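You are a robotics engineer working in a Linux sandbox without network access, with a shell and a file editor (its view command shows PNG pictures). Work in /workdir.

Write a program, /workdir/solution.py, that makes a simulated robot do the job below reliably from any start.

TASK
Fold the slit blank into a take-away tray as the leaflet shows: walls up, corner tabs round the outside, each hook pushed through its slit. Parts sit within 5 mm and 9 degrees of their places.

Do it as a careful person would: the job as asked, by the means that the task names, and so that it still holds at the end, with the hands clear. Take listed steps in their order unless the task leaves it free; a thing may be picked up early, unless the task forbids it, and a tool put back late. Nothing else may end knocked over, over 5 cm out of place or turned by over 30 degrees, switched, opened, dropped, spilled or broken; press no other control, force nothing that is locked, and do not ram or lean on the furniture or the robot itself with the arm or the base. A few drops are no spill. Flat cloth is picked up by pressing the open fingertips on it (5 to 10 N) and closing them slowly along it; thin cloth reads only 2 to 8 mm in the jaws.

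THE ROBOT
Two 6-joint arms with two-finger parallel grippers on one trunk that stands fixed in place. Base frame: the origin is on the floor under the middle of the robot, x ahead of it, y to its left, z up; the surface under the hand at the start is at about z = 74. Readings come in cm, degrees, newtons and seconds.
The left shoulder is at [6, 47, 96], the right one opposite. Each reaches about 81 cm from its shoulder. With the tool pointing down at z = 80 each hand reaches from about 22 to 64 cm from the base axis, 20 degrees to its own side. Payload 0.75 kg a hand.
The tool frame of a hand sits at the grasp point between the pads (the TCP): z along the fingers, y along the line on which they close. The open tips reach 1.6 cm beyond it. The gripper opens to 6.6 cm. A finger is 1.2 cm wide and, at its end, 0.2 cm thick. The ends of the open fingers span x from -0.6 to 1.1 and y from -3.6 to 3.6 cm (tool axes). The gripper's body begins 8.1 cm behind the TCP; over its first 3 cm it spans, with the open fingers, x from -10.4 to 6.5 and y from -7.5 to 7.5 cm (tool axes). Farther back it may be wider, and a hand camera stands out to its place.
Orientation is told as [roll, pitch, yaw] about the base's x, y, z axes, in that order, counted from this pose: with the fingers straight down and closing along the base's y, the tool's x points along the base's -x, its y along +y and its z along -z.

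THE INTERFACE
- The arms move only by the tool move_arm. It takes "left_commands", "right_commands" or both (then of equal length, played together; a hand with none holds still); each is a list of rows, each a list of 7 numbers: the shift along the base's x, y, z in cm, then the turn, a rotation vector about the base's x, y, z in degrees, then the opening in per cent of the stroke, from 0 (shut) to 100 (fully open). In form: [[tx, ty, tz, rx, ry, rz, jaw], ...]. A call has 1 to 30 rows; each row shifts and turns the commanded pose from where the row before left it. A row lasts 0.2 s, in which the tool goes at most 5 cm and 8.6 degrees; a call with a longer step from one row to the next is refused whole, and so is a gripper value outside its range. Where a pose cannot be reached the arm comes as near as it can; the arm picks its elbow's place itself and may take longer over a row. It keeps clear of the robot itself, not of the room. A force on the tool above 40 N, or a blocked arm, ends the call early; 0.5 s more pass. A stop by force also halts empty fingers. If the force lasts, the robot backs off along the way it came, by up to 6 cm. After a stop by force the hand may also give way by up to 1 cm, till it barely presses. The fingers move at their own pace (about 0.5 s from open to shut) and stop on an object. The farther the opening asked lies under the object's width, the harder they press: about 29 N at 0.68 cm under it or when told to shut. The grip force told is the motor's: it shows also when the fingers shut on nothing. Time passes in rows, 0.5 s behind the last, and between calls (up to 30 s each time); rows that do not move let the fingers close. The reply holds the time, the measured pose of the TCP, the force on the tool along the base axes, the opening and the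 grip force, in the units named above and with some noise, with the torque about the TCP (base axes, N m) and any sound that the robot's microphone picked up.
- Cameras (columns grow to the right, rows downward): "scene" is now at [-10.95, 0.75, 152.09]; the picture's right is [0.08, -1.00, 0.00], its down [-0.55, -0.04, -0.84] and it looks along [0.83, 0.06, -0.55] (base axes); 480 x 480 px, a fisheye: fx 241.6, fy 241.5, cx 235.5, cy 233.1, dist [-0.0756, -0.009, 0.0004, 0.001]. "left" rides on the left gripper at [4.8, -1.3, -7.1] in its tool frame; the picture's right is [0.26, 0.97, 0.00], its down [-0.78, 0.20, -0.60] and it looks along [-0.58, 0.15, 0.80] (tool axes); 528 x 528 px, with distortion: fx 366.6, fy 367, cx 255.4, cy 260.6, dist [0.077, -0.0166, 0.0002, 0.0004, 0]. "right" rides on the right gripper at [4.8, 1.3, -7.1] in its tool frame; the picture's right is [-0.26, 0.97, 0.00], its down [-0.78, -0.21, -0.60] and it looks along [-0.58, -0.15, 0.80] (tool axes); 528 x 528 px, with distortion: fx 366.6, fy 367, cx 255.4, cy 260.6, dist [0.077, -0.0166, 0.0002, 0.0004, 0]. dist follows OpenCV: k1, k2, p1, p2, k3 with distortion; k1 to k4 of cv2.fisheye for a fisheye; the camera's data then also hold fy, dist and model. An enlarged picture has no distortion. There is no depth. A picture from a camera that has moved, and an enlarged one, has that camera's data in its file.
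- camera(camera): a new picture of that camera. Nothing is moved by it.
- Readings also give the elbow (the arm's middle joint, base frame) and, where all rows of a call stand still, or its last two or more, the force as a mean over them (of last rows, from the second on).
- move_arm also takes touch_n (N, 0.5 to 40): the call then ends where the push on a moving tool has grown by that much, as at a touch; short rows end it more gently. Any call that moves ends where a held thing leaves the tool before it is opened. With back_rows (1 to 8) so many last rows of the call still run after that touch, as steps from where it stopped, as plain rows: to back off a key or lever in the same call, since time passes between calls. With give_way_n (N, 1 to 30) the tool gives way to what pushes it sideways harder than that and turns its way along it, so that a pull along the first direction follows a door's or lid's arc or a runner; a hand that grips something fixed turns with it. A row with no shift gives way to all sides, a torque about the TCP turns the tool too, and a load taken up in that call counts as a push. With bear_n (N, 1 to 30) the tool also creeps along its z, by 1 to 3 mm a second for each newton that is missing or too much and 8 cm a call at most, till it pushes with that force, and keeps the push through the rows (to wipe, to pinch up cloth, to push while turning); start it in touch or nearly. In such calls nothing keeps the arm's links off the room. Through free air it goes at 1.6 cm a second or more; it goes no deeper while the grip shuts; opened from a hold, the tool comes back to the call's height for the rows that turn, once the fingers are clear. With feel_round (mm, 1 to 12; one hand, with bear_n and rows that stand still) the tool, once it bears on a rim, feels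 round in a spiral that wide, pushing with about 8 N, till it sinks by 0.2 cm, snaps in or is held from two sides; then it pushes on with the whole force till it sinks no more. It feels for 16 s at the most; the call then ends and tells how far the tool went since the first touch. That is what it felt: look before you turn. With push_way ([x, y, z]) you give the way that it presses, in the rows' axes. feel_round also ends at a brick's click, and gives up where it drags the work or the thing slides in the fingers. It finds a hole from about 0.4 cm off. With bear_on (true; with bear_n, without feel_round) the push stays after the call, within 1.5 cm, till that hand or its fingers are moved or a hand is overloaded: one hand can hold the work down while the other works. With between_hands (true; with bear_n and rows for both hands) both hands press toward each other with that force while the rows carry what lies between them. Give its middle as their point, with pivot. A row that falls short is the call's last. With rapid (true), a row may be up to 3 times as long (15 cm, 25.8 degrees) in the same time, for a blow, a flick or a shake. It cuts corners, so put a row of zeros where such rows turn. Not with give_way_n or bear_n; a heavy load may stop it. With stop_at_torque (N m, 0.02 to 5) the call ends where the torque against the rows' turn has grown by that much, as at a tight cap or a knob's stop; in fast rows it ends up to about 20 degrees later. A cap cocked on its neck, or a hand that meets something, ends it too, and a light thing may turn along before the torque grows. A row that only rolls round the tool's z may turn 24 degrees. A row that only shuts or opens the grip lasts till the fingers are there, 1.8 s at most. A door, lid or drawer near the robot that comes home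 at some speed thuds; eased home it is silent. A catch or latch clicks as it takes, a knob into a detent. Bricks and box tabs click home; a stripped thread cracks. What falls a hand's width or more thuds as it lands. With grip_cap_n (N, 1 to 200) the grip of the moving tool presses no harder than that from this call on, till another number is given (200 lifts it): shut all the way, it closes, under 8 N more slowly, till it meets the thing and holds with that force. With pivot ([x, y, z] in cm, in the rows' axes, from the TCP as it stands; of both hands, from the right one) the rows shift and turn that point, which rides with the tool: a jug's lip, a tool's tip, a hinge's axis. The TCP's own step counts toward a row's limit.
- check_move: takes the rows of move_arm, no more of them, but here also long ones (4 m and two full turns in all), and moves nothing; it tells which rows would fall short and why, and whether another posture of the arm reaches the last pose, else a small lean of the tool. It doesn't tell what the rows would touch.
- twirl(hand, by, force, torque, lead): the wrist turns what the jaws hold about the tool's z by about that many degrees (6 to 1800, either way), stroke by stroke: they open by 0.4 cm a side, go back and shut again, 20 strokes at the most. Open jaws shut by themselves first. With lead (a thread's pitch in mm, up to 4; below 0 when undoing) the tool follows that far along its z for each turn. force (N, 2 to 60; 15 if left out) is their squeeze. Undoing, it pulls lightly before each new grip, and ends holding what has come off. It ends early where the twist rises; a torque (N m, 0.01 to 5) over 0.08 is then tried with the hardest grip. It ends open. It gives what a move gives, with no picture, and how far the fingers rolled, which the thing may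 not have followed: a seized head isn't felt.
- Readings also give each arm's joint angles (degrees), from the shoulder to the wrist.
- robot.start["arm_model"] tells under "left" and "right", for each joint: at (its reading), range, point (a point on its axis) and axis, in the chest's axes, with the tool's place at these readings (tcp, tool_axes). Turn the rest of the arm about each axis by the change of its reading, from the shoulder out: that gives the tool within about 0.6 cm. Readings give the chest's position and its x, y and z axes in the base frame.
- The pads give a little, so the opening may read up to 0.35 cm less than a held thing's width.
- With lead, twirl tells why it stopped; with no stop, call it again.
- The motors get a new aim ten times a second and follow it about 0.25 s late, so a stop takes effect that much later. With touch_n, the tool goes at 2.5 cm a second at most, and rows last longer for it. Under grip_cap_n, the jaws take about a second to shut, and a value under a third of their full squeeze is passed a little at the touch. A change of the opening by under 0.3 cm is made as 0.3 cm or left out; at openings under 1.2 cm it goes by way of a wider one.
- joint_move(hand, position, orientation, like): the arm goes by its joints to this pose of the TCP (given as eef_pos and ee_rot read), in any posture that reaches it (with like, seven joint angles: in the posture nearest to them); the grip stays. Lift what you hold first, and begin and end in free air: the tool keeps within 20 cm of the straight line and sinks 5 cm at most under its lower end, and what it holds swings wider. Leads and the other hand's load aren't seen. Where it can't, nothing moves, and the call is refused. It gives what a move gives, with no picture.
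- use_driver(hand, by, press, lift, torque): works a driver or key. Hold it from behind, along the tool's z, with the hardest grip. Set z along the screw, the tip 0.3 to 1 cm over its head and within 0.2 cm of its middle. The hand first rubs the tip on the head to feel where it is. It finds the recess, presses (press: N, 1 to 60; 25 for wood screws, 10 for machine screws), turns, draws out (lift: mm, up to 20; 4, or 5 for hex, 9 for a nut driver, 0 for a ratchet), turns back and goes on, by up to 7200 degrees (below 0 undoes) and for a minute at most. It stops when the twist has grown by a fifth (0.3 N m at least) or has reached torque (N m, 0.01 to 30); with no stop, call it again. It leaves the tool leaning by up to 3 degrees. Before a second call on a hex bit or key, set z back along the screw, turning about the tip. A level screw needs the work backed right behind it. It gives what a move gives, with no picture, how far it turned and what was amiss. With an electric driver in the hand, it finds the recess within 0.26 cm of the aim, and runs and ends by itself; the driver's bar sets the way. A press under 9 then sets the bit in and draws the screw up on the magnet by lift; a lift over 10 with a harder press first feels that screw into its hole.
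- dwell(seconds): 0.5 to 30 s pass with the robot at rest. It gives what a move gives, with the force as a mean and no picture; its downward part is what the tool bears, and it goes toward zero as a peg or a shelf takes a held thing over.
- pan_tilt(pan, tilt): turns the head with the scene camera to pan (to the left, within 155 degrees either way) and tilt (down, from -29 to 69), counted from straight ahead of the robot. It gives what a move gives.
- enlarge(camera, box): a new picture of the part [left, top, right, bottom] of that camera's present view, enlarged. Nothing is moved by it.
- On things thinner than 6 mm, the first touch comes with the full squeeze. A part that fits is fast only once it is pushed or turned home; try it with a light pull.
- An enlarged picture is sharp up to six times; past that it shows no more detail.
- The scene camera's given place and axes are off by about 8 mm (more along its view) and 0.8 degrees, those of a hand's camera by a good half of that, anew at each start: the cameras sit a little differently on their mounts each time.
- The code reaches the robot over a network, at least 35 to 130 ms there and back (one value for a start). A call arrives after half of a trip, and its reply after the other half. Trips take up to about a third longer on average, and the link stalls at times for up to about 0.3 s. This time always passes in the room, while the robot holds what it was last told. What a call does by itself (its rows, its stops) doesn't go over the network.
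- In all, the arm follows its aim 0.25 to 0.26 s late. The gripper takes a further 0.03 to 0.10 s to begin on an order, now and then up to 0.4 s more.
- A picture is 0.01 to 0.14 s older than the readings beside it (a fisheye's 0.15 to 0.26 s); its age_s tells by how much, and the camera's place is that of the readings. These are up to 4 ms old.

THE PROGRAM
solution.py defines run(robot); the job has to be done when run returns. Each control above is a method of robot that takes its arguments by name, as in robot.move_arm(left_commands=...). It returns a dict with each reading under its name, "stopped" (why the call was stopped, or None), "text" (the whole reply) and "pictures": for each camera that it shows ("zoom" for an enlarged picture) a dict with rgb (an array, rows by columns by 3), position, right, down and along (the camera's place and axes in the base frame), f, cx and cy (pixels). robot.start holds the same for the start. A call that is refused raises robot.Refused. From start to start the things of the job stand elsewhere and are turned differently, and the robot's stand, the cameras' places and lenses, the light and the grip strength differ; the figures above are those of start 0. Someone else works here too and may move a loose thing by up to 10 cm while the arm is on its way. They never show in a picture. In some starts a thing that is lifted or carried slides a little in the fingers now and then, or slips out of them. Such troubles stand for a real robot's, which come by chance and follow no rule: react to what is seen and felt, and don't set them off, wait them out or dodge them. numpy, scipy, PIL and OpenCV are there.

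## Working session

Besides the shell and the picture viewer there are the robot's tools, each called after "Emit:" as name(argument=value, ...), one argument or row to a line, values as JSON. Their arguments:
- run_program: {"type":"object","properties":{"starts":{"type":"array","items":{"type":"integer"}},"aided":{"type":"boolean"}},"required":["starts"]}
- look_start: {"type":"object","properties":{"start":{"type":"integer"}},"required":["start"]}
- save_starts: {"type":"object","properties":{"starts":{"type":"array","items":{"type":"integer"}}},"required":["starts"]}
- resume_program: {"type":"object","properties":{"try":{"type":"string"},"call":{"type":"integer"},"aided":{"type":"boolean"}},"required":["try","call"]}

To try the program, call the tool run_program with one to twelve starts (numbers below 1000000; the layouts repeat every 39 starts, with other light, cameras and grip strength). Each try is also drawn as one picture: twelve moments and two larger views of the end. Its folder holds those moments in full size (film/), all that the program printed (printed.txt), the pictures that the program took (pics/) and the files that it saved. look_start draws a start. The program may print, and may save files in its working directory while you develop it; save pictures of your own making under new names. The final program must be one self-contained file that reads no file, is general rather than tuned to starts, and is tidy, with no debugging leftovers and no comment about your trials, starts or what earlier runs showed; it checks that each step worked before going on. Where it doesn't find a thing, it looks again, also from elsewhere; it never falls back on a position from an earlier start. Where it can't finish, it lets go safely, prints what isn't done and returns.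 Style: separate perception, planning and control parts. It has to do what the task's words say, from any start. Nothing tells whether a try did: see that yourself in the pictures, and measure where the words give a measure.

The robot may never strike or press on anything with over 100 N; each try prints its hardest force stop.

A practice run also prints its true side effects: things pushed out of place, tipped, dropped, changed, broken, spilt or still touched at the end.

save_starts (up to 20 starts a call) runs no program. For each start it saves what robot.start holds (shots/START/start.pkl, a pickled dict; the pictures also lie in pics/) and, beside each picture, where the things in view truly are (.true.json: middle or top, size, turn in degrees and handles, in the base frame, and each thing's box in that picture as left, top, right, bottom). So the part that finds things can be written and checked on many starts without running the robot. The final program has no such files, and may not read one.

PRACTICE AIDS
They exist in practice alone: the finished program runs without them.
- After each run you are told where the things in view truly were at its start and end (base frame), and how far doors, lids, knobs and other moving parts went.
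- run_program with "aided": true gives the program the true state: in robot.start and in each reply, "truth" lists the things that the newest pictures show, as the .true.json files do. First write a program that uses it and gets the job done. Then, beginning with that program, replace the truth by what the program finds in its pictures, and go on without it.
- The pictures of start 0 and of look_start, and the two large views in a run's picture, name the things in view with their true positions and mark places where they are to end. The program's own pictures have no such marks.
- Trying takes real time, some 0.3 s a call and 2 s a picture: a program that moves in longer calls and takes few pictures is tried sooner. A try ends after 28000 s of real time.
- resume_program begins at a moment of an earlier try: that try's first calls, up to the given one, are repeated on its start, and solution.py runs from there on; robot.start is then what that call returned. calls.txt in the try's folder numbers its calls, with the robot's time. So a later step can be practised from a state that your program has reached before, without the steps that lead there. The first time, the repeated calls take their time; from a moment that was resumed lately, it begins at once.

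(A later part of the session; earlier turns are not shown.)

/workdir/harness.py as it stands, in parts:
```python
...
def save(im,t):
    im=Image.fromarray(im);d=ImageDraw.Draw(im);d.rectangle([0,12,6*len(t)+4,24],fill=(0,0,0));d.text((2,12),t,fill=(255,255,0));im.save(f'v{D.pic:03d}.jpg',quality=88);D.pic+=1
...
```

```bash
cd /workdir; cat > p.sh <<'EOF'
#!/bin/bash
d=runs/$1; [ -d $d ] || d=$(ls -d runs/${1:-}* | tail -1); echo $d; sed -E -e 's/\[ +/[/g; s/ +\]/]/g; s/([^ ]) +/\1 /g' $d/log.txt | cut -c1-${2:-170}
EOF
for s in 0 1 5; do ./p.sh 062_start$s 150 | grep -vE '^    (v[0-9]+ [LR] [0-9]|shut|landed)'; done
```

```text
runs/062_start0
    v0 S 633/640 m0 at [37.4 12.1 -69.4] err [0.3 -0.5 -0.4] leaf [0.5 -0.6 -0.5] 
== [6] slide ['left', 'right'] [40. -8. -78.]
    v3 S 713/718 m0 at [39.9 -7.6 -74.4] err [0.1 -0. -0.4] leaf [1. 0.2 -0.1] 
== [43] crease the left end wall m3.3 right Pinch0.00^58/0.3 Pin0.00 (151s)
    pinched w2.81
    v9 S 680/722 m0 at [39.9 -7.6 -74.9] err [0.1 -0.1 -0.9] leaf [0.8 0.2 -0.8] E-=28/28 T-+=30/30 T--=30/30
== [87] slide ['left', 'right'] [36. 6. -90.]
    v12 S 611/634 m0 at [36.2 5.6 -90.] err [0.2 -0.2 -0.] leaf [0.8 0.2 -1.] E-=28/28 T-+=30/30 T--=30/30
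== [121] crease the right end wall m2.8 left Clamp(E-,5,90,0)^58/0 Pin0.00 (407s)
    v16 S 591/626 m0 at [36.8 4.9 -90.2] err [0.3 -0.2 -0.2] leaf [1. 0.2 -1.1] E+=29/30 E-=52/51 T++=45/46 T+-=45/46 T-+=30/30 T--=30/30
== [159] stand up the right end wall m3.2 left Clamp(E-,0,90,0) Overfold0.00 (571s)
    v20 S 544/562 m0 at [36.7 5. -90.7] err [0.2 -0.1 -0.7] leaf [1. 0.2 -1.] E+=96/96 E-=52/52 T++=45/46 T+-=45/46 T-+=30/30 T--=30/30
== [190] stand up the left end wall m3.1 right Clamp(E+,0,90,0) Overfold0.00 (671s)
    v24 S 510/583 m0 at [36.8 4.8 -90.8] err [0.2 -0. -0.8] leaf [1. -0.1 -0.1] E+=90/90 E-=97/98 T++=46/46 T+-=45/46 T-+=30/30 T--=30/30
== [220] crease the back side wall m0.2 right Clamp(E+,-5,90,0)^58/0.5 Pin0.25 (770s)
    v28 S 516/597 m0 at [37.1 4.7 -90.6] err [0.2 -0.1 -0.6] leaf [1. -0.1 -0.2] E+=89/90 E-=97/98 S+=29/29 T++=46/46 T+-=45/46 T-+=30/29 T--=30/30
== [257] crease the front side wall m0.3 left Clamp(E-,-5,90,0)^58/0.75 Pin0.57 (935s)
   REACH 277 right hand out of reach, approached as far as the arm can: row 2 (row 2: the arm would meet the robot's body; short by 0.7 cm and 1.0 deg
Trying again: a pose was out of reach
    v31 S 514/605 m0 at [37. 5.1 -91.1] err [0.2 -0. -0.1] leaf [1. -0.1 -0.9] E+=89/90 E-=91/90 S+=29/29 T++=46/46 T+-=45/46 T-+=30/29 T--=30/30
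== [286] crease the front side wall m0.3 left Clamp(E-,-5,90,0)^58/0.75 Pin0.57 (1024s)
   REACH 306 right hand out of reach, approached as far as the arm can: row 1 (row 1: the arm would meet the robot's body; short by 0.4 cm and 0.0 deg
Trying again: a pose was out of reach
    v34 S 533/614 m0 at [37.1 5.3 -91.2] err [0.2 -0.1 -0.2] leaf [1. -0.1 -0.9] E+=89/90 E-=90/89 S+=29/29 T++=46/46 T+-=45/46 T-+=30/29 T--=30/30
== [315] crease the front side wall m0.3 left Clamp(E-,-5,90,0)^58/0.75 Pin0.57 (1105s)
   REACH 335 right hand out of reach, approached as far as the arm can: row 1 (row 1: the arm would meet the robot's body; short by 0.5 cm and 1.0 deg
Trying again: a pose was out of reach
    v37 S 535/622 m0 at [37.2 5.6 -91.1] err [0.2 -0.1 -0.1] leaf [1. 0.4 -0.2] E+=89/90 E-=90/90 S+=29/29 T++=46/46 T+-=45/46 T-+=30/29 T--=30/30
== [344] crease the front side wall m0.3 left Clamp(E-,-5,90,0)^58/0.75 Pin0.57 (1187s)
   REACH 364 right hand out of reach, approached as far as the arm can: row 1 (row 1: the arm would meet the robot's body; short by 0.4 cm and 0.0 deg
Trying again: a pose was out of reach
    v40 S 553/636 m0 at [37.3 5.9 -91.2] err [0.3 -0. -0.2] leaf [1. 0.4 -0.2] E+=89/90 E-=90/89 S+=29/29 T++=46/46 T+-=45/46 T-+=30/29 T--=29/29
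== [373] crease the front side wall m0.3 left Clamp(E-,-5,90,0)^58/0.75 Pin0.57 (1284s)
   REACH 393 right hand out of reach, approached as far as the arm can: row 1 (row 1: the arm would meet the robot's body; short by 0.5 cm and 1.0 deg
Trying again: a pose was out of reach
    v43 S 572/640 m0 at [37.3 6. -91.5] err [0.2 -0. -0.5] leaf [1. 0.4 -0.4] E+=89/90 E-=89/89 S+=30/29 T++=46/46 T+-=45/46 T-+=30/29 T--=29/29
== [402] raise the back side wall m2.1 left Brace(S+,9,90,0) - (1368s)
    v45 S 484/570 m0 at [36.4 6.2 -90.2] err [0.3 0.1 -0.2] leaf [0.8 0.4 0.1] E+=89/90 E-=89/89 S+=52/51 T++=46/46 T+-=45/45 T-+=30/29 T--=29/29
== [422] bend the back right hook m3.4 left Brace(S+,8,90,0) Twist+1 (1433s)
  + square the back right hook m2.2 Curl+1
    v54 S 459/538 m26 at [35.5 6.1 -88.4] err [0.2 0. -0.4] leaf [1. 0.4 0.1] E+=89/94 E-=89/89 S+=54/53 T++=46/46 T+-=45/45 T-+=30/29 T--=29/29 H++=9
== [484] push in the back right hook m1.8 left Brace(S+,8,-90,0) Tuck+1 (1673s)
   SOUND 510 heard: click
    v58 R BAD 35/45 m222 d[0.3 -0.09 -0.01] E+=87/89 T++=89/90
Trying again: the right hand does not see the blank where it was
    v59 S 414/492 m0 at [35.6 6.5 -87.6] err [0.3 0.1 -0.6] leaf [0.8 0.4 -0.8] E+=89/89 E-=89/89 S+=92/91 T++=89/90 T+-=45/45 T-+=30/29 T--=29/29 H++
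== [523] slide ['left', 'right'] [37. -4. -90.]
    v62 S 466/537 m0 at [37. -4. -89.7] err [0.2 0.1 -0.7] leaf [1. -0.1 -1.5] E+=89/89 E-=89/89 S+=92/91 T++=89/90 T+-=45/45 T-+=29/29 T--=29/29 H++=
== [559] bend the back left hook m3.6 right Brace(S+,-8,90,0) Twist+1 (1911s)
  + square the back left hook m1.6 Curl-1
  + push in the back left hook m3.0 Tuck+1
   SOUND 627 heard: click
    v74 S 444/492 m0 at [37.2 -4.1 -89.6] err [0.3 0. -0.6] leaf [0.8 0.4 -0.8] E+=90/89 E-=88/89 S+=92/91 T++=89/90 T+-=45/45 T-+=89/90 T--=29/29 H++
Not done: the front side wall is not upright; the front right hook is not in its slit; the front left hook is not in its slit
{'dwell': 223, 'cameral': 28, 'camerar': 29, 'move_arm': 1899, 'pan_tilt': 1, 'cameras': 20, 'enlarges': 27} cpu 42
END calls 643 pics 75 2272s E+=89 E-=89 S+=91 S-=1 T++=90 T+-=45 T-+=90 T--=29 H++=93 H+-=-0 H-+=89 H--=-0
runs/062_start1
    v0 S 499/506 m0 at [29.9 -2.8 -107.1] err [0.3 -0.2 -0.1] leaf [1.6 -0.3 -2.] 
== [6] slide ['left', 'right'] [36. 6. -96.]
    v3 S 660/667 m0 at [36.4 5.4 -98.8] err [0.2 -0.2 0.2] leaf [1.1 -0.1 -2.] 
== [41] crease the right end wall m0.2 left Pinch0.00^58/0.3 Pin0.00 (124s)
    pinched w2.81
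   CUT 77 stopped in row 26 (left hand): the held thing left the tool; the commanded pose is now the
Trying again: stopped in row 26 (left hand): the held thing left the tool; the commanded pose is now the measured one
    v8 S 672/682 m0 at [36.6 5.7 -99.3] err [0.2 -0.1 -0.3] leaf [0.9 0.2 -1.4] E+=8/6 T++=11/9 T+-=21/9?
== [84] crease the right end wall m-0.0 left Pinch0.00^58/0.3 Pin0.00 (250s)
    pinched w2.81
    v14 S 644/679 m0 at [36.5 5.5 -98.6] err [0.2 -0.1 0.4] leaf [1.1 0.2 -2.] E+=29/28 T++=30/30 T+-=31/30
== [130] slide ['left', 'right'] [35. -2. -90.]
    v17 S 575/606 m0 at [34.9 -2. -89.7] err [0.3 0. -0.7] leaf [0.9 0.2 -0.8] E+=29/28 T++=30/30 T+-=31/30
== [164] crease the left end wall m1.1 right Clamp(E+,-5,90,0)^58/0 Pin0.00 (475s)
    v21 S 524/579 m0 at [34.9 -1.7 -90.1] err [0.2 0.1 -0.1] leaf [1.1 0.2 -2.] E+=51/51 E-=31/30 T++=30/30 T+-=30/30 T-+=46/47 T--=46/47
== [201] stand up the right end wall m1.6 left Clamp(E-,0,90,0) Overfold0.00 (628s)
    v25 S 480/549 m0 at [35.2 -2.4 -89.8] err [0.3 0.1 0.2] leaf [1.1 0.2 -2.] E+=99/97 E-=45/45 T++=30/30 T+-=30/30 T-+=46/47 T--=47/46
== [232] stand up the left end wall m1.3 right Clamp(E+,0,90,0) Overfold0.00 (738s)
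    v29 S 494/533 m0 at [35.3 -2.9 -90.] err [0.2 0. -0.] leaf [1.1 0.4 -1.8] E+=92/90 E-=96/97 T++=29/30 T+-=30/30 T-+=46/47 T--=46/46
== [262] crease the front side wall m0.3 left Clamp(E-,-5,90,0)^58/0.75 Pin0.57 (838s)
   REACH 282 right hand out of reach, approached as far as the arm can: row 3 (row 3: the arm would meet the robot's body; short by 0.6 cm and 1.0 deg
Trying again: a pose was out of reach
    v32 S 472/559 m0 at [35.5 -2.4 -90.9] err [0.2 0. 0.1] leaf [1.1 0.4 -1.8] E+=91/90 E-=90/90 T++=29/30 T+-=30/30 T-+=47/47 T--=47/46
== [291] crease the front side wall m0.3 left Clamp(E-,-5,90,0)^58/0.75 Pin0.57 (924s)
   REACH 311 right hand out of reach, approached as far as the arm can: row 3 (row 3: the arm would meet the robot's body; short by 0.5 cm and 1.0 deg
Trying again: a pose was out of reach
    v35 S 471/560 m0 at [35.7 -1.7 -91.4] err [0.3 0. -0.4] leaf [1.1 0.4 -1.8] E+=91/90 E-=90/90 T++=29/30 T+-=30/30 T-+=47/46 T--=46/46
== [320] crease the front side wall m0.3 left Clamp(E-,-5,90,0)^58/0.75 Pin0.57 (1004s)
   REACH 340 right hand out of reach, approached as far as the arm can: row 2 (row 2: the arm would meet the robot's body; short by 0.4 cm and 0.0 deg
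Trying again: a pose was out of reach
    v38 S 477/582 m0 at [36.1 -1.3 -92.1] err [0.2 0.1 -0.1] leaf [1.1 0.4 -1.8] E+=91/90 E-=89/89 T++=29/29 T+-=30/30 T-+=47/46 T--=46/46
== [349] crease the front side wall m0.3 left Clamp(E-,-5,90,0)^58/0.75 Pin0.57 (1079s)
   REACH 369 right hand out of reach, approached as far as the arm can: row 3 (row 3: the arm would meet the robot's body; short by 0.6 cm and 1.0 deg
Trying again: a pose was out of reach
    v41 S 488/593 m0 at [36.3 -0.7 -93.2] err [0.2 0.1 -0.2] leaf [1.1 0.4 -2.] E+=91/90 E-=90/90 T++=29/29 T+-=30/30 T-+=47/46 T--=46/46
== [378] crease the front side wall m0.1 left Clamp(E-,-5,90,0)^58/0.75 Pin0.57 (1162s)
   REACH 398 right hand out of reach, approached as far as the arm can: row 3 (row 3: the arm would meet the robot's body; short by 0.6 cm and 1.0 deg
Trying again: a pose was out of reach
    v44 S 526/613 m0 at [36.6 -0.1 -94.1] err [0.3 0.1 -0.1] leaf [1.1 0.6 -0.6] E+=91/90 E-=89/89 T++=29/29 T+-=30/30 T-+=47/46 T--=46/46
== [407] slide ['left', 'right'] [35. 4. -90.]
    v47 S 466/550 m0 at [35.1 4. -89.4] err [0.2 0.1 -0.4] leaf [1.1 0.6 -0.6] E+=91/90 E-=89/89 T++=29/29 T+-=30/30 T-+=47/46 T--=46/46
== [441] crease the back side wall m1.2 right Clamp(E+,-5,90,0)^58/0.5 Pin0.25 (1334s)
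    v51 S 460/554 m0 at [35.3 3.9 -89.8] err [0.3 0. 0.2] leaf [1.1 0.6 -0.6] E+=90/90 E-=89/89 S+=28/28 T++=29/29 T+-=30/29 T-+=47/46 T--=46/46
== [477] raise the back side wall m2.1 left Brace(S+,9,90,0) - (1492s)
    v53 S 433/537 m0 at [34.5 3.9 -88.8] err [0.3 0. 0.2] leaf [1.1 0.6 -0.6] E+=90/90 E-=89/89 S+=51/50 T++=29/29 T+-=30/29 T-+=47/46 T--=46/46
== [497] bend the back right hook m1.7 left Brace(S+,4,-90,0) Twist+1 (1550s)
   CUT 508 stopped in row 1 (left hand): the held thing left the tool; the commanded pose is now the 
  + square the back right hook m1.8 Curl-1
  + push in the back right hook m0.5 Tuck+1
   SOUND 569 heard: click
    v65 S 391/469 m1 at [34.3 3.9 -87.3] err [0.3 0.1 -0.3] leaf [1.1 0.3 -1.] E+=89/90 E-=89/89 S+=92/91 T++=90/90 T+-=30/29 T-+=47/46 T--=46/46 H++=
== [583] bend the back left hook m0.5 right Brace(S+,-8,90,-3) Twist+1 (1921s)
  + square the back left hook m6.2 Curl+1
  + push in the back left hook m5.1 Tuck+1
   SOUND 653 heard: click
    v77 S 367/417 m0 at [34.4 3.7 -87.3] err [0.3 0.1 -0.3] leaf [1.1 0.3 -1.] E+=90/90 E-=89/89 S+=92/91 T++=91/90 T+-=30/29 T-+=91/90 T--=46/46 H++=
Not done: the front side wall is not upright; the front right hook is not in its slit; the front left hook is not in its slit
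{'dwell': 256, 'cameral': 37, 'camerar': 32, 'move_arm': 1859, 'pan_tilt': 1, 'cameras': 18, 'enlarges': 27} cpu 36
END calls 669 pics 78 2268s E+=90 E-=89 S+=91 S-=1 T++=90 T+-=29 T-+=90 T--=46 H++=93 H+-=0 H-+=90 H--=-0
runs/062_start5
    v0 S 438/442 m0 at [28.4 1.1 -79.1] err [0.3 0.8 -0.1] leaf [0.6 1.1 1.1] 
== [6] slide ['left', 'right'] [35. -14. -84.]
    v3 S 564/570 m0 at [34.6 -12.4 -81.4] err [0.2 0.4 -0.4] leaf [1. 0.6 0.] 
== [42] crease the left end wall m-0.4 right Pinch0.00^58/0.3 Pin0.00 (145s)
    pinched w2.79
   CUT 75 stopped in row 17 (right hand): the held thing left the tool; the commanded pose is now th
    v9 S 527/576 m0 at [34.8 -12.3 -80.8] err [0.2 0.3 0.2] leaf [1.2 0.4 -1.] E-=29/28 T-+=29/30 T--=28/?
== [84] slide ['left', 'right'] [34. 0. -90.]
    v12 S 557/595 m0 at [34.4 -1. -89.8] err [0.2 0.2 0.2] leaf [1.1 0.1 -1.1] E-=28/28 T-+=29/30 T--=29/30
== [119] crease the right end wall m-0.0 left Clamp(E-,0,-90,0)^52/0 Pin0.00 (386s)
    v16 S 521/570 m0 at [34.6 -1.5 -89.5] err [0.2 0.1 0.5] leaf [1.1 0.3 -1.] E+=26/26 E-=51/51 T++=29/30 T+-=29/29 T-+=29/30 T--=30/30
== [156] stand up the right end wall m-0.1 left Clamp(E-,0,90,0) Overfold0.00 (533s)
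    v20 S 460/522 m0 at [34.8 -1.7 -89.4] err [0.1 0.2 0.6] leaf [1.1 0.1 -1.1] E+=97/96 E-=52/51 T++=29/30 T+-=29/29 T-+=29/30 T--=30/30
== [188] stand up the left end wall m-0.1 right Clamp(E+,0,90,0) Overfold0.00 (644s)
    v24 S 443/494 m1 at [35.1 -1.7 -89.3] err [0.1 0.2 -0.3] leaf [1.1 0.3 -1.1] E+=90/89 E-=97/98 T++=29/30 T+-=30/29 T-+=29/30 T--=30/30
== [218] crease the front side wall m-0.1 left Clamp(E-,-5,90,0)^58/0.75 Pin0.57 (744s)
   REACH 238 right hand out of reach, approached as far as the arm can: row 2 (row 2: the arm would meet the robot's body; short by 0.6 cm and 1.0 deg
Trying again: a pose was out of reach
    v27 S 413/512 m0 at [35.2 -1.7 -89.3] err [0.1 0.2 -0.3] leaf [1. 0.3 -1.] E+=90/89 E-=90/90 T++=29/30 T+-=29/29 T-+=29/29 T--=30/30
== [247] crease the front side wall m-0.2 left Clamp(E-,-5,90,0)^58/0.75 Pin0.57 (836s)
   REACH 267 right hand out of reach, approached as far as the arm can: row 2 (row 2: the arm would meet the robot's body; short by 0.6 cm and 1.0 deg
Trying again: a pose was out of reach
    v30 S 422/513 m0 at [35.2 -1.5 -89.3] err [0.1 0.2 -0.3] leaf [1. 0.3 -1.] E+=90/89 E-=90/90 T++=29/30 T+-=29/29 T-+=29/28 T--=30/30
== [276] crease the front side wall m-0.2 left Clamp(E-,-5,90,0)^58/0.75 Pin0.57 (928s)
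   REACH 296 right hand out of reach, approached as far as the arm can: row 2 (row 2: the arm would meet the robot's body; short by 0.6 cm and 1.0 deg
Trying again: a pose was out of reach
    v33 S 413/517 m0 at [35.2 -1.2 -89.2] err [0.1 0.2 -0.2] leaf [1. 0.3 -1.] E+=90/89 E-=90/90 T++=29/30 T+-=29/29 T-+=29/28 T--=30/30
== [305] crease the front side wall m-0.2 left Clamp(E-,-5,90,0)^58/0.75 Pin0.57 (1016s)
   REACH 325 right hand out of reach, approached as far as the arm can: row 2 (row 2: the arm would meet the robot's body; short by 0.6 cm and 1.0 deg
Trying again: a pose was out of reach
    v36 S 413/522 m0 at [35.2 -1.1 -89.1] err [0.1 0.2 -0.1] leaf [1. 0.1 -1.] E+=90/89 E-=89/89 T++=28/30 T+-=29/29 T-+=29/28 T--=30/30
== [334] crease the front side wall m-0.2 left Clamp(E-,-5,90,0)^58/0.75 Pin0.57 (1096s)
   REACH 354 right hand out of reach, approached as far as the arm can: row 2 (row 2: the arm would meet the robot's body; short by 0.6 cm and 1.0 deg
Trying again: a pose was out of reach
    v39 S 416/520 m1 at [35.2 -0.9 -89.2] err [0.1 0.2 -0.2] leaf [1. 0.1 -1.] E+=89/89 E-=89/89 T++=28/30 T+-=29/29 T-+=29/28 T--=30/30
== [363] slide ['left', 'right'] [34. -10. -90.]
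    v42 S 486/508 m0 at [34.1 -10. -90.6] err [0.1 0.3 0.4] leaf [1. 0.1 -1.] E+=89/89 E-=89/89 T++=29/30 T+-=29/29 T-+=29/27 T--=30/30
== [397] crease the back side wall m-0.1 left Clamp(E-,5,-90,0)^52/0.5 Pin0.10 (1290s)
    v46 S 441/483 m0 at [34.2 -10. -90.5] err [0.1 0.3 0.5] leaf [1. 0.3 -1.] E+=89/89 E-=90/89 S+=26/26 T++=28/30 T+-=29/29 T-+=29/27 T--=30/30
== [434] raise the back side wall m1.0 right Brace(S+,-9,90,0) - (1475s)
Trying again: the right hand has not got the back side wall by its faces
    v48 S 417/452 m0 at [32.8 -9.8 -92.] err [0.2 0.2 0.] leaf [1. 0.3 -1.] E+=89/89 E-=90/89 S+=36/31 T++=28/30 T+-=29/ T-+=29/27 T--=30/30
== [450] raise the back side wall m1.3 right Brace(S+,-9,90,0) - (1510s)
Trying again: the right hand has not got the back side wall by its faces
    v50 S 397/433 m0 at [31.7 -9.6 -93.3] err [0.2 0.3 0.7] leaf [1. 0.3 -1.] E+=89/89 E-=90/89 S+=38/33 T++=28/30 T+-=29/ T-+=29/27 T--=30/30
== [466] raise the back side wall m0.8 right Brace(S+,-4,90,0) - (1546s)
    v52 S 363/416 m0 at [30.9 -9.4 -94.6] err [0.2 0.2 0.4] leaf [1. 0.1 -1.] E+=89/89 E-=90/89 S+=51/50 T++=28/29 T+-=29/ T-+=29/27 T--=30/30
== [486] bend the back left hook m0.2 right Brace(S+,-4,90,0) Twist+1 (1605s)
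  + square the back left hook m1.3 Curl-1
  + push in the back left hook m1.1 Tuck+1
   SOUND 556 heard: click
    v64 S 300/357 m0 at [30.7 -9.2 -96.5] err [0. 0.2 0.5] leaf [1. 0.3 -1.] E+=89/89 E-=88/89 S+=91/91 T++=28/29 T+-=29/ T-+=90/90 T--=30/ H-+=98/95
== [569] slide ['left', 'right'] [33. -2. -90.]
    v67 S 347/409 m0 at [33.2 -1.9 -90.3] err [0.1 0.2 0.7] leaf [0.8 0.3 -1.5] E+=89/89 E-=88/89 S+=91/91 T++=28/29 T+-=29/29 T-+=90/90 T--=30/30 H-+
== [603] bend the back right hook m1.0 left Brace(S+,8,-90,0) Twist+1 (2038s)
  + square the back right hook m1.5 Curl-1
    v76 S 358/431 m0 at [33.5 -2. -89.9] err [0.2 0.2 0.1] leaf [0.8 0.1 -1.6] E+=89/89 E-=88/89 S+=92/91 T++=29/30 T+-=29/29 T-+=90/90 T--=30/30 H++=
== [669] slide ['left', 'right'] [32. -2. -96.]
    v79 S 294/380 m0 at [32. -2.3 -93.] err [0.1 0.1 -0.] leaf [1. 0.3 -0.9] E+=89/89 E-=88/89 S+=92/91 T++=29/30 T+-=29/29 T-+=90/90 T--=30/ H++=98/9
== [704] push in the back right hook m0.8 left Brace(S+,8,-90,0) Tuck+1 (2405s)
   SOUND 728 heard: click
    v84 S 257/334 m0 at [31.9 -2. -92.9] err [-0. 0.2 0.1] leaf [1. 0.3 -1.] E+=88/89 E-=89/89 S+=88/91 T++=90/90 T+-=29/ T-+=90/90 T--=30/ H++=98/96 
Not done: the front side wall is not upright; the front right hook is not in its slit; the front left hook is not in its slit
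{'dwell': 262, 'cameral': 32, 'camerar': 40, 'move_arm': 2087, 'pan_tilt': 1, 'cameras': 23, 'enlarges': 32} cpu 41
END calls 745 pics 85 2521s E+=89 E-=89 S+=91 S-=1 T++=90 T+-=29 T-+=90 T--=30 H++=96 H+-=-0 H-+=95 H--=-0
```

```bash
cd /workdir; for s in 15 17 24 28 7; do ./p.sh 062_start$s 130 | grep -E '^(runs|==|Trying|   REACH|   CUT|While)|BAD' | awk '{k=$0; gsub(/[0-9.]+/,"",k)} !(k in s && s[k]>1){print} {s[k]++}'; done
```

```text
runs/062_start15
== [6] slide ['left', 'right'] [34. 12. -90.]
== [41] crease the right end wall m-0.1 left Pinch0.00^52/0.3 Pin0.00 (126s)
   CUT 83 stopped in row 15 (left hand): the held thing left the tool; the commanded pose is now the
== [93] slide ['left', 'right'] [34. 0. -90.]
== [127] crease the left end wall m0.1 right Clamp(E+,-5,90,0)^58/0 Pin0.00 (379s)
== [164] stand up the right end wall m-0.1 left Clamp(E-,0,90,0) Overfold0.00 (519s)
== [195] stand up the left end wall m-0.1 right Clamp(E+,0,90,0) Overfold0.00 (614s)
== [225] crease the front side wall m-0.1 left Clamp(E-,-5,90,0)^58/0.75 Pin0.57 (714s)
   REACH 245 right hand out of reach, approached as far as the arm can: row 1 (row 1: the arm would meet the robot's body; short b
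Trying again: a pose was out of reach
== [254] crease the front side wall m0.1 left Clamp(E-,-5,90,0)^58/0.75 Pin0.57 (793s)
   REACH 274 right hand out of reach, approached as far as the arm can: row 1 (row 1: the arm would meet the robot's body; short b
Trying again: a pose was out of reach
== [283] crease the front side wall m-0.1 left Clamp(E-,-5,90,0)^58/0.75 Pin0.57 (876s)
== [404] crease the back side wall m0.5 right Clamp(E+,-5,90,0)^52/0.5 Pin0.10 (1213s)
== [441] raise the back side wall m1.3 left Brace(S+,9,-90,0) - (1377s)
Trying again: the left hand has not got the back side wall by its faces
== [457] raise the back side wall m0.7 left Brace(S+,9,-90,0) - (1413s)
Trying again: the left hand has not got the back side wall by its faces
== [530] bend the back right hook m0.8 left Brace(S+,8,-90,0) Twist+1 (1620s)
   CUT 540 stopped in row 1 (left hand): the held thing left the tool; the commanded pose is now the 
== [646] bend the back left hook m0.7 right Brace(S+,-8,90,0) Twist+1 (2097s)
== [705] slide ['left', 'right'] [34. -8. -90.]
== [741] push in the back left hook m1.2 right Brace(S+,-8,90,0) Tuck-1 (2429s)
runs/062_start17
== [6] slide ['left', 'right'] [38. 12. -102.]
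== [43] crease the right end wall m0.8 left Pinch0.00^58/0.3 Pin0.00 (153s)
== [85] slide ['left', 'right'] [34. 2. -90.]
== [119] crease the left end wall m0.3 right Clamp(E+,-5,90,0)^52/0 Pin0.00 (387s)
== [156] stand up the right end wall m1.4 left Clamp(E-,0,90,0) Overfold0.00 (527s)
== [187] stand up the left end wall m1.1 right Clamp(E+,0,90,0) Overfold0.00 (632s)
== [217] crease the back side wall m0.3 right Clamp(E+,-5,90,0)^58/0.75 Pin0.25 (726s)
== [254] crease the front side wall m0.3 left Clamp(E-,-5,90,0)^58/0.75 Pin0.57 (900s)
   REACH 274 right hand out of reach, approached as far as the arm can: row 1 (row 1: the arm would meet the robot's body; short b
Trying again: a pose was out of reach
== [283] crease the front side wall m0.3 left Clamp(E-,-5,90,0)^58/0.75 Pin0.57 (986s)
   REACH 303 right hand out of reach, approached as far as the arm can: row 2 (row 2: the arm would meet the robot's body; short b
Trying again: a pose was out of reach
== [399] raise the back side wall m1.9 left Brace(S+,9,90,0) - (1312s)
== [420] bend the back right hook m0.9 left Brace(S+,8,90,0) Twist+1 (1373s)
== [486] push in the back right hook m0.3 left Brace(S+,4,-90,0) Tuck+1 (1655s)
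   CUT 498 stopped in row 5 (left hand): the held thing left the tool; the commanded pose is now the 
== [526] bend the back left hook m0.3 right Brace(S+,-8,90,0) Twist+1 (1798s)
runs/062_start24
== [6] slide ['left', 'right'] [43. 10. -102.]
== [41] crease the right end wall m3.6 left Pinch0.00^58/0.3 Pin0.00 (139s)
== [85] slide ['left', 'right'] [40. -8. -90.]
== [121] crease the left end wall m3.2 right Clamp(E+,-5,90,0)^58/0 Pin0.00 (411s)
== [158] stand up the right end wall m4.8 left Clamp(E-,0,90,0) Overfold0.00 (551s)
== [190] stand up the left end wall m3.4 right Clamp(E+,0,90,0) Overfold0.00 (675s)
== [221] crease the front side wall m0.2 left Clamp(E-,-5,90,0)^58/1 Pin0.10 (783s)
== [258] slide ['left', 'right'] [40. -2. -60.]
== [293] crease the back side wall m1.3 right Clamp(S-,8,-90,0)^58/0 Pin0.10 (1035s)
== [332] raise the back side wall m3.3 left Brace(S+,9,90,0) - (1229s)
== [353] bend the front left hook m0.9 right Brace(S-,4,-90,0) Twist-1 (1294s)
    v39 L BAD 22/72 m1435 d[-0.04 -0.08 0.01] 
Trying again: the left hand does not see the blank where it was
== [378] bend the front left hook m0.9 right Brace(S-,4,-90,0) Twist-1 (1372s)
    v42 L BAD 21/76 m1281 d[-0. -0.07 0.01] TILT [0.2 1.] 
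Trying again: the left hand does not see the blank where it was
    v45 L BAD 9/71 m1109 d[-0.16 0.06 0.] 
    v48 L BAD 11/73 m7 d[-0.03 -0.07 0.] TILT [0.1 1.] 
    v51 L BAD 25/74 m859 d[-0.15 -0.29 0.01] 
== [474] bend the front right hook m1.3 left Brace(S-,-8,-90,0) Twist-1 (1665s)
== [542] slide ['left', 'right'] [50. 4. -84.]
== [577] push in the front right hook m3.2 left Brace(S-,-8,90,0) Tuck+1 (2012s)
== [653] bend the back left hook m2.3 right Brace(S+,-8,90,0) Twist-1 (2276s)
== [772] bend the back right hook m1.9 left Brace(S+,8,90,0) Twist+1 (2632s)
== [872] push in the back right hook m2.0 left Brace(S+,8,-90,0) Tuck+1 (2922s)
runs/062_start28
== [6] slide ['left', 'right'] [39. -8. -84.]
== [42] slide ['left', 'right'] [40. -8. -78.]
== [77] crease the left end wall m2.9 right Pinch0.00^58/0.3 Pin0.00 (220s)
== [128] slide ['left', 'right'] [42. 8. -114.]
== [163] crease the right end wall m3.0 left Clamp(E-,5,90,0)^58/0 Pin0.00 (493s)
== [201] stand up the right end wall m3.3 left Clamp(E-,0,90,0) Overfold0.00 (661s)
== [232] stand up the left end wall m3.2 right Clamp(E+,0,90,0) Overfold0.00 (776s)
== [262] slide ['left', 'right'] [47. 4. -108.]
== [296] crease the front side wall m3.7 right Clamp(E+,5,90,0)^58/0.5 Pin0.00 (978s)
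== [369] crease the back side wall m1.4 right Clamp(S-,8,-90,0)^58/0 Pin0.10 (1268s)
   CUT 380 stopped in row 8 (right hand): the held thing left the tool; the commanded pose is now the
Trying again: the right hand has not got the front side wall by its faces
== [386] crease the back side wall m1.5 right Clamp(S-,8,-90,0)^52/0 Pin0.25 (1312s)
== [424] raise the back side wall m3.6 left Brace(S+,9,90,0) - (1494s)
== [445] bend the front left hook m1.1 right Brace(S-,4,90,0) Twist-1 (1562s)
    v47 L BAD 28/50 m1461 d[-0.51 -0.61 0.03] S-=93/91
Trying again: the left hand does not see the blank where it was
== [471] bend the front left hook m2.3 right Brace(S-,4,-90,0) Twist-1 (1665s)
    v50 L BAD 39/51 m976 d[-0.33 -0.44 0.06] S-=93/91
Trying again: the left hand does not see the blank where it was
== [496] bend the front left hook m2.6 right Brace(S-,4,-90,0) Twist-1 (1743s)
   CUT 506 stopped in row 1 (right hand): the held thing left the tool; the commanded pose is now the
    v54 L BAD 46/57 m791 d[-0.09 0.19 0.3] 
    v60 L BAD 49/67 m612 d[0.01 -0.52 0.11] S-=92/91
== [572] bend the front right hook m1.1 left Brace(S-,-4,-90,0) Twist-1 (1964s)
   CUT 583 stopped in row 1 (left hand): the held thing left the tool; the commanded pose is now the 
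== [637] push in the front right hook m0.3 left Brace(S-,-4,90,-3) Tuck+1 (2252s)
    v78 S BAD 409/572 m995 at [38. 1.9 -78.1] err [0.1 0.4 -0.1] leaf [0.5 0. -0.1] E+=89/89 E-=96/96 S+=51/50 S-=89/91 T++=43/43 
== [712] bend the back right hook m2.9 left Brace(S+,8,90,0) Twist+1 (2495s)
    v88 S BAD 404/565 m994 at [38.1 2.2 -75.6] err [0.1 0.4 0.4] leaf [-0.2 -0.2 -0.9] E+=89/89 E-=96/96 S+=54/53 S-=89/91 T++=43/
    v92 S BAD 404/565 m1017 at [38.1 2.2 -76.] err [0.1 0.4 -0.] leaf [0.5 0.2 -2.6] E+=89/89 E-=96/96 S+=53/53 S-=89/91 T++=43/44
    v96 S BAD 404/566 m983 at [38.1 2.2 -76.8] err [0.2 0.5 0.2] leaf [0.5 0.2 -0.2] E+=89/89 E-=96/96 S+=53/53 S-=89/91 T++=43/44
== [901] push in the back right hook m0.2 left Brace(S+,8,-90,-6) Tuck+1 (2926s)
   CUT 913 stopped in row 1 (left hand): the held thing left the tool; the commanded pose is now the 
== [942] bend the back left hook m3.8 right Brace(S+,-8,90,0) Twist+1 (3040s)
runs/062_start7
== [6] slide ['left', 'right'] [45. 6. -120.]
== [43] crease the right end wall m2.8 left Pinch0.00^58/0.3 Pin0.00 (147s)
== [87] slide ['left', 'right'] [37. -4. -90.]
== [121] crease the left end wall m1.8 right Clamp(E+,-5,90,0)^58/0 Pin0.00 (405s)
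== [158] stand up the right end wall m2.3 left Clamp(E-,0,90,0) Overfold0.00 (548s)
== [190] stand up the left end wall m2.2 right Clamp(E+,0,90,0) Overfold0.00 (672s)
== [221] slide ['left', 'right'] [44. -2. -120.]
    v27 S BAD 101/535 m2304 at [39.6 2.3 -207.4] err [-4.2 5.1 -89.4] leaf [0.7 0.6 0.1] E+=92/90 E-=97/98 T++=30/30 T+-=30/30 T-+
    v28 S BAD 128/553 m1571 at [39.6 2. -206.] err [-4.2 4.8 -88.] leaf [0.7 0.9 0.5] E+=92/90 E-=51/98? T++=30/30 T+-=30/30 T-+=4
    v29 S BAD 100/542 m1829 at [40.4 1.8 -207.6] err [-3.4 4.6 -89.6] leaf [0.7 0.1 -0.8] E+=92/90 E-=97/98 T++=30/30 T+-=30/30 T-
    v30 S BAD 120/549 m1822 at [40.1 2.3 -207.6] err [-3.7 5.1 -89.6] leaf [0.7 0.6 -0.8] E+=92/90 E-=45/98? T++=30/30 T+-=30/30 T
Trying again: the blank is not to be seen
    v31 S BAD 102/536 m2236 at [39.6 2.4 -207.8] err [-4.2 5.2 -89.8] leaf [0.7 0.4 -2.] E+=92/90 E-=97/98 T++=30/30 T+-=30/30 T-+
    v32 S BAD 133/554 m1592 at [39.8 2.1 -207.2] err [-4. 4.9 -89.2] leaf [0.2 0.6 -0.8] E+=92/90 E-=49/98? T++=30/30 T+-=30/30 T-
    v33 S BAD 103/542 m1818 at [40.4 1.9 -208.3] err [-3.4 4.7 -90.3] leaf [0.4 -0.1 -0.8] E+=92/90 E-=97/98 T++=30/30 T+-=30/30 T
    v34 S BAD 118/551 m1800 at [40.1 2.3 -207.5] err [-3.7 5.1 -89.5] leaf [0.7 0.6 -0.1] E+=92/90 E-=41/98? T++=30/30 T+-=30/30 T
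Trying again: the blank is not to be seen
    v35 S BAD 101/536 m2297 at [39.7 2.4 -208.2] err [-4.1 5.2 -90.2] leaf [0.4 0.4 -0.6] E+=92/90 E-=97/98 T++=30/30 T+-=30/30 T-
    v36 S BAD 132/553 m1599 at [40. 2.1 -207.3] err [-3.8 4.9 -89.3] leaf [0.4 0.6 -0.8] E+=92/90 E-=44/98? T++=30/30 T+-=30/30 T-
    v37 S BAD 99/542 m1891 at [40.4 1.9 -207.7] err [-3.4 4.7 -89.7] leaf [0.4 0.4 -0.8] E+=92/90 E-=97/98 T++=30/30 T+-=30/30 T-+
    v44 S BAD 134/554 m1649 at [39.9 2.2 -207.] err [-3.9 5. -89.] leaf [0.4 0.9 -0.8] E+=92/90 E-=44/98? T++=30/30 T+-=30/30 T-+=
    v48 S BAD 132/553 m1603 at [40. 2.3 -207.3] err [-3.8 5.1 -89.3] leaf [0.4 0.9 0.5] E+=92/90 E-=44/98? T++=30/30 T+-=30/30 T-+
    v52 S BAD 135/556 m1613 at [39.9 2.3 -207.] err [-3.9 5.1 -89.] leaf [0.4 0.9 -0.8] E+=92/90 E-=40/98? T++=30/30 T+-=30/30 T-+
    v53 S BAD 101/541 m1828 at [40.4 2.2 -208.] err [-3.4 5. -90.] leaf [0.7 0.4 -0.5] E+=92/90 E-=97/98 T++=30/30 T+-=30/30 T-+=4
    v57 S BAD 105/541 m1844 at [40.4 2.2 -208.] err [-3.4 5. -90.] leaf [0.4 0.4 -1.4] E+=92/90 E-=97/98 T++=30/30 T+-=30/30 T-+=4
    v80 S BAD 129/553 m1524 at [39.6 2.6 -206.5] err [-4.2 5.4 -88.5] leaf [0.7 1.1 0.5] E+=92/90 E-=51/98? T++=30/30 T+-=30/30 T-
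    v96 S BAD 131/553 m1621 at [40. 2.7 -207.2] err [-3.8 5.5 -89.2] leaf [0.4 1.1 -2.] E+=92/90 E-=44/98? T++=30/30 T+-=30/30 T-+
    v103 S BAD 103/535 m2213 at [39.7 3.1 -208.3] err [-4.1 5.9 -90.3] leaf [0.7 0.9 -1.4] E+=92/90 E-=97/98 T++=30/30 T+-=30/30 T
    v105 S BAD 102/542 m1866 at [40.4 2.5 -207.9] err [-3.4 5.3 -89.9] leaf [0.4 0.9 -1.4] E+=92/90 E-=97/98 T++=30/30 T+-=30/30 T
    v108 S BAD 118/546 m1470 at [39.5 3.1 -208.1] err [-4.3 5.9 -90.1] leaf [0.4 1.1 -1.4] E+=92/90 E-=32/98? T++=30/30 T+-=30/30 
    v112 S BAD 131/555 m1565 at [39.6 2.9 -206.7] err [-4.2 5.7 -88.7] leaf [0.2 1.1 -0.8] E+=92/90 E-=50/98? T++=30/30 T+-=30/30 
```

```bash
cd /workdir; for s in 3 14 26 31; do ./p.sh 062_start$s 130 | grep -E '^(runs|== .*(crease the (front|back)|slide)|Trying|   REACH|   CUT|While)|BAD' ; done; ./p.sh 060_start2 | grep -E '^== .*crease'; ls runs/062_start0 | head -30 | tr '\n' ' '; sed -n '274,278p' runs/062_start0/calls.txt | cut -c1-400
```

```text
runs/062_start3
== [6] slide ['left', 'right'] [41. 14. -114.]
   CUT 78 stopped in row 5 (left hand): the held thing left the tool; the commanded pose is now the 
Trying again: stopped in row 5 (left hand): the held thing left the tool; the commanded pose is now the measured one
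== [128] slide ['left', 'right'] [34. 2. -90.]
   CUT 209 stopped in row 1 (left hand): the force on the tool passed its limit at 40 N (the readings
Trying again: stopped in row 1 (left hand): the force on the tool passed its limit at 40 N (the readings are from after the stop);
== [275] crease the front side wall m0.3 left Clamp(E-,-5,90,0)^58/0.75 Pin0.57 (859s)
   REACH 295 right hand out of reach, approached as far as the arm can: row 1 (row 1: the arm would meet the robot's body; short b
Trying again: a pose was out of reach
== [304] crease the front side wall m0.3 left Clamp(E-,-5,90,0)^58/0.75 Pin0.57 (946s)
   REACH 324 right hand out of reach, approached as far as the arm can: row 1 (row 1: the arm would meet the robot's body; short b
Trying again: a pose was out of reach
== [333] crease the front side wall m0.2 left Clamp(E-,-5,90,0)^58/0.75 Pin0.57 (1031s)
   REACH 353 right hand out of reach, approached as far as the arm can: row 1 (row 1: the arm would meet the robot's body; short b
Trying again: a pose was out of reach
== [362] slide ['left', 'right'] [41. 10. -114.]
== [426] crease the front side wall m1.5 right Clamp(E+,5,90,0)^58/0.75 Pin0.00 (1309s)
== [462] slide ['left', 'right'] [34. 4. -90.]
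== [497] crease the back side wall m0.6 right Clamp(E+,-5,90,0)^58/0.5 Pin0.10 (1580s)
== [553] slide ['left', 'right'] [41. 10. -108.]
== [752] slide ['left', 'right'] [39. 10. -90.]
== [826] slide ['left', 'right'] [37. 12. -102.]
== [948] slide ['left', 'right'] [33. 0. -90.]
runs/062_start14
== [6] slide ['left', 'right'] [40. -14. -60.]
== [87] slide ['left', 'right'] [34. 0. -90.]
== [221] slide ['left', 'right'] [42. -14. -120.]
== [257] crease the front side wall m2.0 right Clamp(E+,5,90,0)^58/0.5 Pin0.00 (859s)
== [295] slide ['left', 'right'] [35. -4. -90.]
== [331] crease the back side wall m1.4 left Clamp(E-,5,-90,0)^58/0.5 Pin0.25 (1148s)
Trying again: the right hand has not got the back side wall by its faces
== [404] slide ['left', 'right'] [41. -6. -78.]
== [636] slide ['left', 'right'] [38. -14. -60.]
== [750] slide ['left', 'right'] [37. -2. -72.]
runs/062_start26
== [6] slide ['left', 'right'] [39. -14. -66.]
   CUT 78 stopped in row 19 (right hand): the held thing left the tool; the commanded pose is now th
Trying again: stopped in row 19 (right hand): the held thing left the tool; the commanded pose is now the measured one
== [128] slide ['left', 'right'] [34. 2. -90.]
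== [261] crease the front side wall m0.2 left Clamp(E-,-5,90,0)^58/0.75 Pin0.57 (845s)
   REACH 281 right hand out of reach, approached as far as the arm can: row 1 (row 1: the arm would meet the robot's body; short b
Trying again: a pose was out of reach
== [290] crease the front side wall m0.0 left Clamp(E-,-5,90,0)^58/0.75 Pin0.57 (931s)
   REACH 310 right hand out of reach, approached as far as the arm can: row 1 (row 1: the arm would meet the robot's body; short b
Trying again: a pose was out of reach
== [319] crease the front side wall m-0.0 left Clamp(E-,-5,90,0)^58/0.75 Pin0.57 (1006s)
   REACH 339 right hand out of reach, approached as far as the arm can: row 1 (row 1: the arm would meet the robot's body; short b
Trying again: a pose was out of reach
== [348] slide ['left', 'right'] [40. -14. -66.]
== [383] crease the front side wall m0.5 left Clamp(E-,-5,90,0)^58/0.75 Pin0.00 (1199s)
== [421] slide ['left', 'right'] [34. -6. -90.]
== [456] crease the back side wall m1.1 left Clamp(E-,5,-90,0)^58/0.5 Pin0.10 (1486s)
== [513] slide ['left', 'right'] [39. -10. -72.]
== [802] slide ['left', 'right'] [37. -6. -66.]
== [940] slide ['left', 'right'] [38. -8. -90.]
runs/062_start31
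== [6] slide ['left', 'right'] [38. -14. -78.]
   CUT 83 stopped in row 17 (right hand): the held thing left the tool; the commanded pose is now th
== [93] slide ['left', 'right'] [37. 0. -78.]
== [227] crease the front side wall m0.3 left Clamp(E-,-5,90,0)^58/0.75 Pin0.57 (770s)
== [263] slide ['left', 'right'] [34. -2. -90.]
== [297] crease the back side wall m0.6 left Clamp(E-,5,90,0)^58/0.75 Pin0.25 (1014s)
== [355] slide ['left', 'right'] [39. -4. -78.]
Trying again: the right hand has not got the front side wall by its faces
== [591] slide ['left', 'right'] [38. -14. -60.]
== [626] slide ['left', 'right'] [40. -14. -78.]
== [699] slide ['left', 'right'] [38. -14. -60.]
   CUT 745 stopped in row 1 (right hand): the held thing left the tool; the commanded pose is now the
   CUT 746 stopped in row 4 (right hand): the held thing left the tool; the commanded pose is now the
    v92 L BAD 42/57 m295 d[-0.23 -0. -0.09] E-=86/89 T-+=90/90 H--=97/93
Trying again: the left hand does not see the blank where it was
== [820] slide ['left', 'right'] [36. -2. -78.]
== [42] crease the right end wall m2.3 left Pinch0.00^58/0.3 Pin0.00 (104s)
== [123] crease the left end wall m3.9 right Clamp(E+,-5,90,0)^58/0 Pin0.00 (293s)
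== [259] crease the front side wall m2.0 left Clamp(E-,-5,90,0)^58/1 Pin0.00 (668s)
== [332] crease the back side wall m1.4 right Clamp(S-,8,-90,0)^58/0 Pin0.00 (853s)
calls.txt ck121.pkl ck159.pkl ck190.pkl ck220.pkl ck257.pkl ck286.pkl ck315.pkl ck344.pkl ck373.pkl ck402.pkl ck422.pkl ck43.pkl ck484.pkl ck523.pkl ck559.pkl ck6.pkl ck640.pkl ck87.pkl f000.pkl f001.pkl f002.pkl f003.pkl f004.pkl f005.pkl f006.pkl f007.pkl f008.pkl f009.pkl f010.pkl 274 426.4 s move_arm
275 427.6 s move_arm
276 428.7 s move_arm
277 429.7 s move_arm
278 431.5 s move_arm
```

```bash
cd /workdir; cat mont.py v.sh refit.py; python mont.py 2>/dev/null; python - <<'E'
from PIL import Image
fs=['runs/062_start24/v039.jpg','runs/062_start24/v048.jpg','runs/062_start28/v047.jpg','runs/062_start28/v078.jpg','runs/062_start7/v027.jpg','runs/062_start0/v058.jpg']
W=Image.new('RGB',(1500,1000))
for i,f in enumerate(fs): W.paste(Image.open(f).resize((500,500)),(i%3*500,i//3*500))
W.save('m0.png')
E
```

```text
import sys
from PIL import Image, ImageDraw
def mont(files,out,cols=3,size=None,labels=None):
    ims=[Image.open(f).convert('RGB') if isinstance(f,str) else Image.fromarray(f) for f in files]
    if size: ims=[m.resize((size,int(size*m.height/m.width)),Image.LANCZOS) for m in ims]
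    w=max(m.width for m in ims);h=max(m.height for m in ims)
    rows=(len(ims)+cols-1)//cols
    W=Image.new('RGB',(w*cols,h*rows))
    for i,m in enumerate(ims):
        d=ImageDraw.Draw(m)
        t=labels[i] if labels else (files[i].split('/')[-1] if isinstance(files[i],str) else '')
        d.rectangle([0,0,6*len(t)+4,12],fill=(0,0,0)); d.text((2,0),t,fill=(255,255,0))
        W.paste(m,(w*(i%cols),h*(i//cols)))
    W.save(out)
if __name__=='__main__':
    mont(sys.argv[4:],sys.argv[1],int(sys.argv[2]),int(sys.argv[3]) or None)
#!/bin/bash
# usage: v.sh rundir cols size [first last]
d=$(ls -d runs/$1* | tail -1); f=$(ls $d/v*.jpg | sed -n "${4:-1},${5:-999}p"); python3 mont.py m0.png $2 $3 $f
"""refit.py RUN v [v...]: refit saved looks offline; m0.png shows overlays with classes"""
import sys,os,pickle,glob,builtins
os.environ['OMP_NUM_THREADS']='1'
exec(open('lib.py').read());_plain=fit_blank;exec(open('harness.py').read());print=builtins.print;fit_blank=_plain
from dev import load
from mont import mont
st=pickle.load(open('shots/0/start.pkl','rb'));K={h:Kinematics(st,h) for h in HANDS}
def picfile(run,call):
    calls=[int(l.split()[0]) for l in open(run+'/calls.txt') if 'camera' in l or 'enlarge' in l]
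    pics=sorted(glob.glob(run+'/pics/*.png'),key=lambda f:int(os.path.basename(f).split('_')[0]))
    return pics[calls.index(call)-len(calls)]
def case(f):
    d=pickle.load(open(f,'rb'));B=Belief(K);B.x,B.P,B.mounts,B.tints=d['x'],d['P'],d['mounts'],d['tints']
    p=Picture(load(picfile(os.path.dirname(f),d['call'])))
    return d,B,View(B,p,d['source'],d['joints'],d['openings'],d['leaflet'])
def classes(f):
    im=overlay(f);m=f.silhouette(f.x,PANELS);up=lambda a:cv2.resize(a,im.shape[:2],interpolation=0)>0
    im[up(m&f.table)]=(0,0,255);im[up(f.card&~m&1)]=(255,160,0);return im
if __name__=='__main__':
    ims=[];lab=[]
    for a in sys.argv[1:]:
        if '_' in a: run=sorted(glob.glob('runs/%s'%a.replace('_','_start')))[0];continue
        d,B,v=case('%s/f%03d.pkl'%(run,int(a)));f=fit_blank(B,v);sd=np.sqrt(np.diag(f.P))
        print(a,f.good(),f.count,f.shown,f.mismatch,'tint %.3f'%B.tints[d['source']],' '.join('%s=%.0f>%.0f~%.0f/%.0f'%(SHORT[k],B.x[i],f.x[i],sd[i],d['true'].get(k,np.nan)) for k in FLAPS for i in [B.index(k)] if abs(f.x[i]-B.x[i])>1 or abs(f.x[i]-d['new'].get(k,f.x[i]))>3))
        ims.append(classes(f));lab.append(a)
    mont(ims,'m0.png',min(len(ims),4 if len(ims)>3 else 3),400 if len(ims)>3 else 500,lab)
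```

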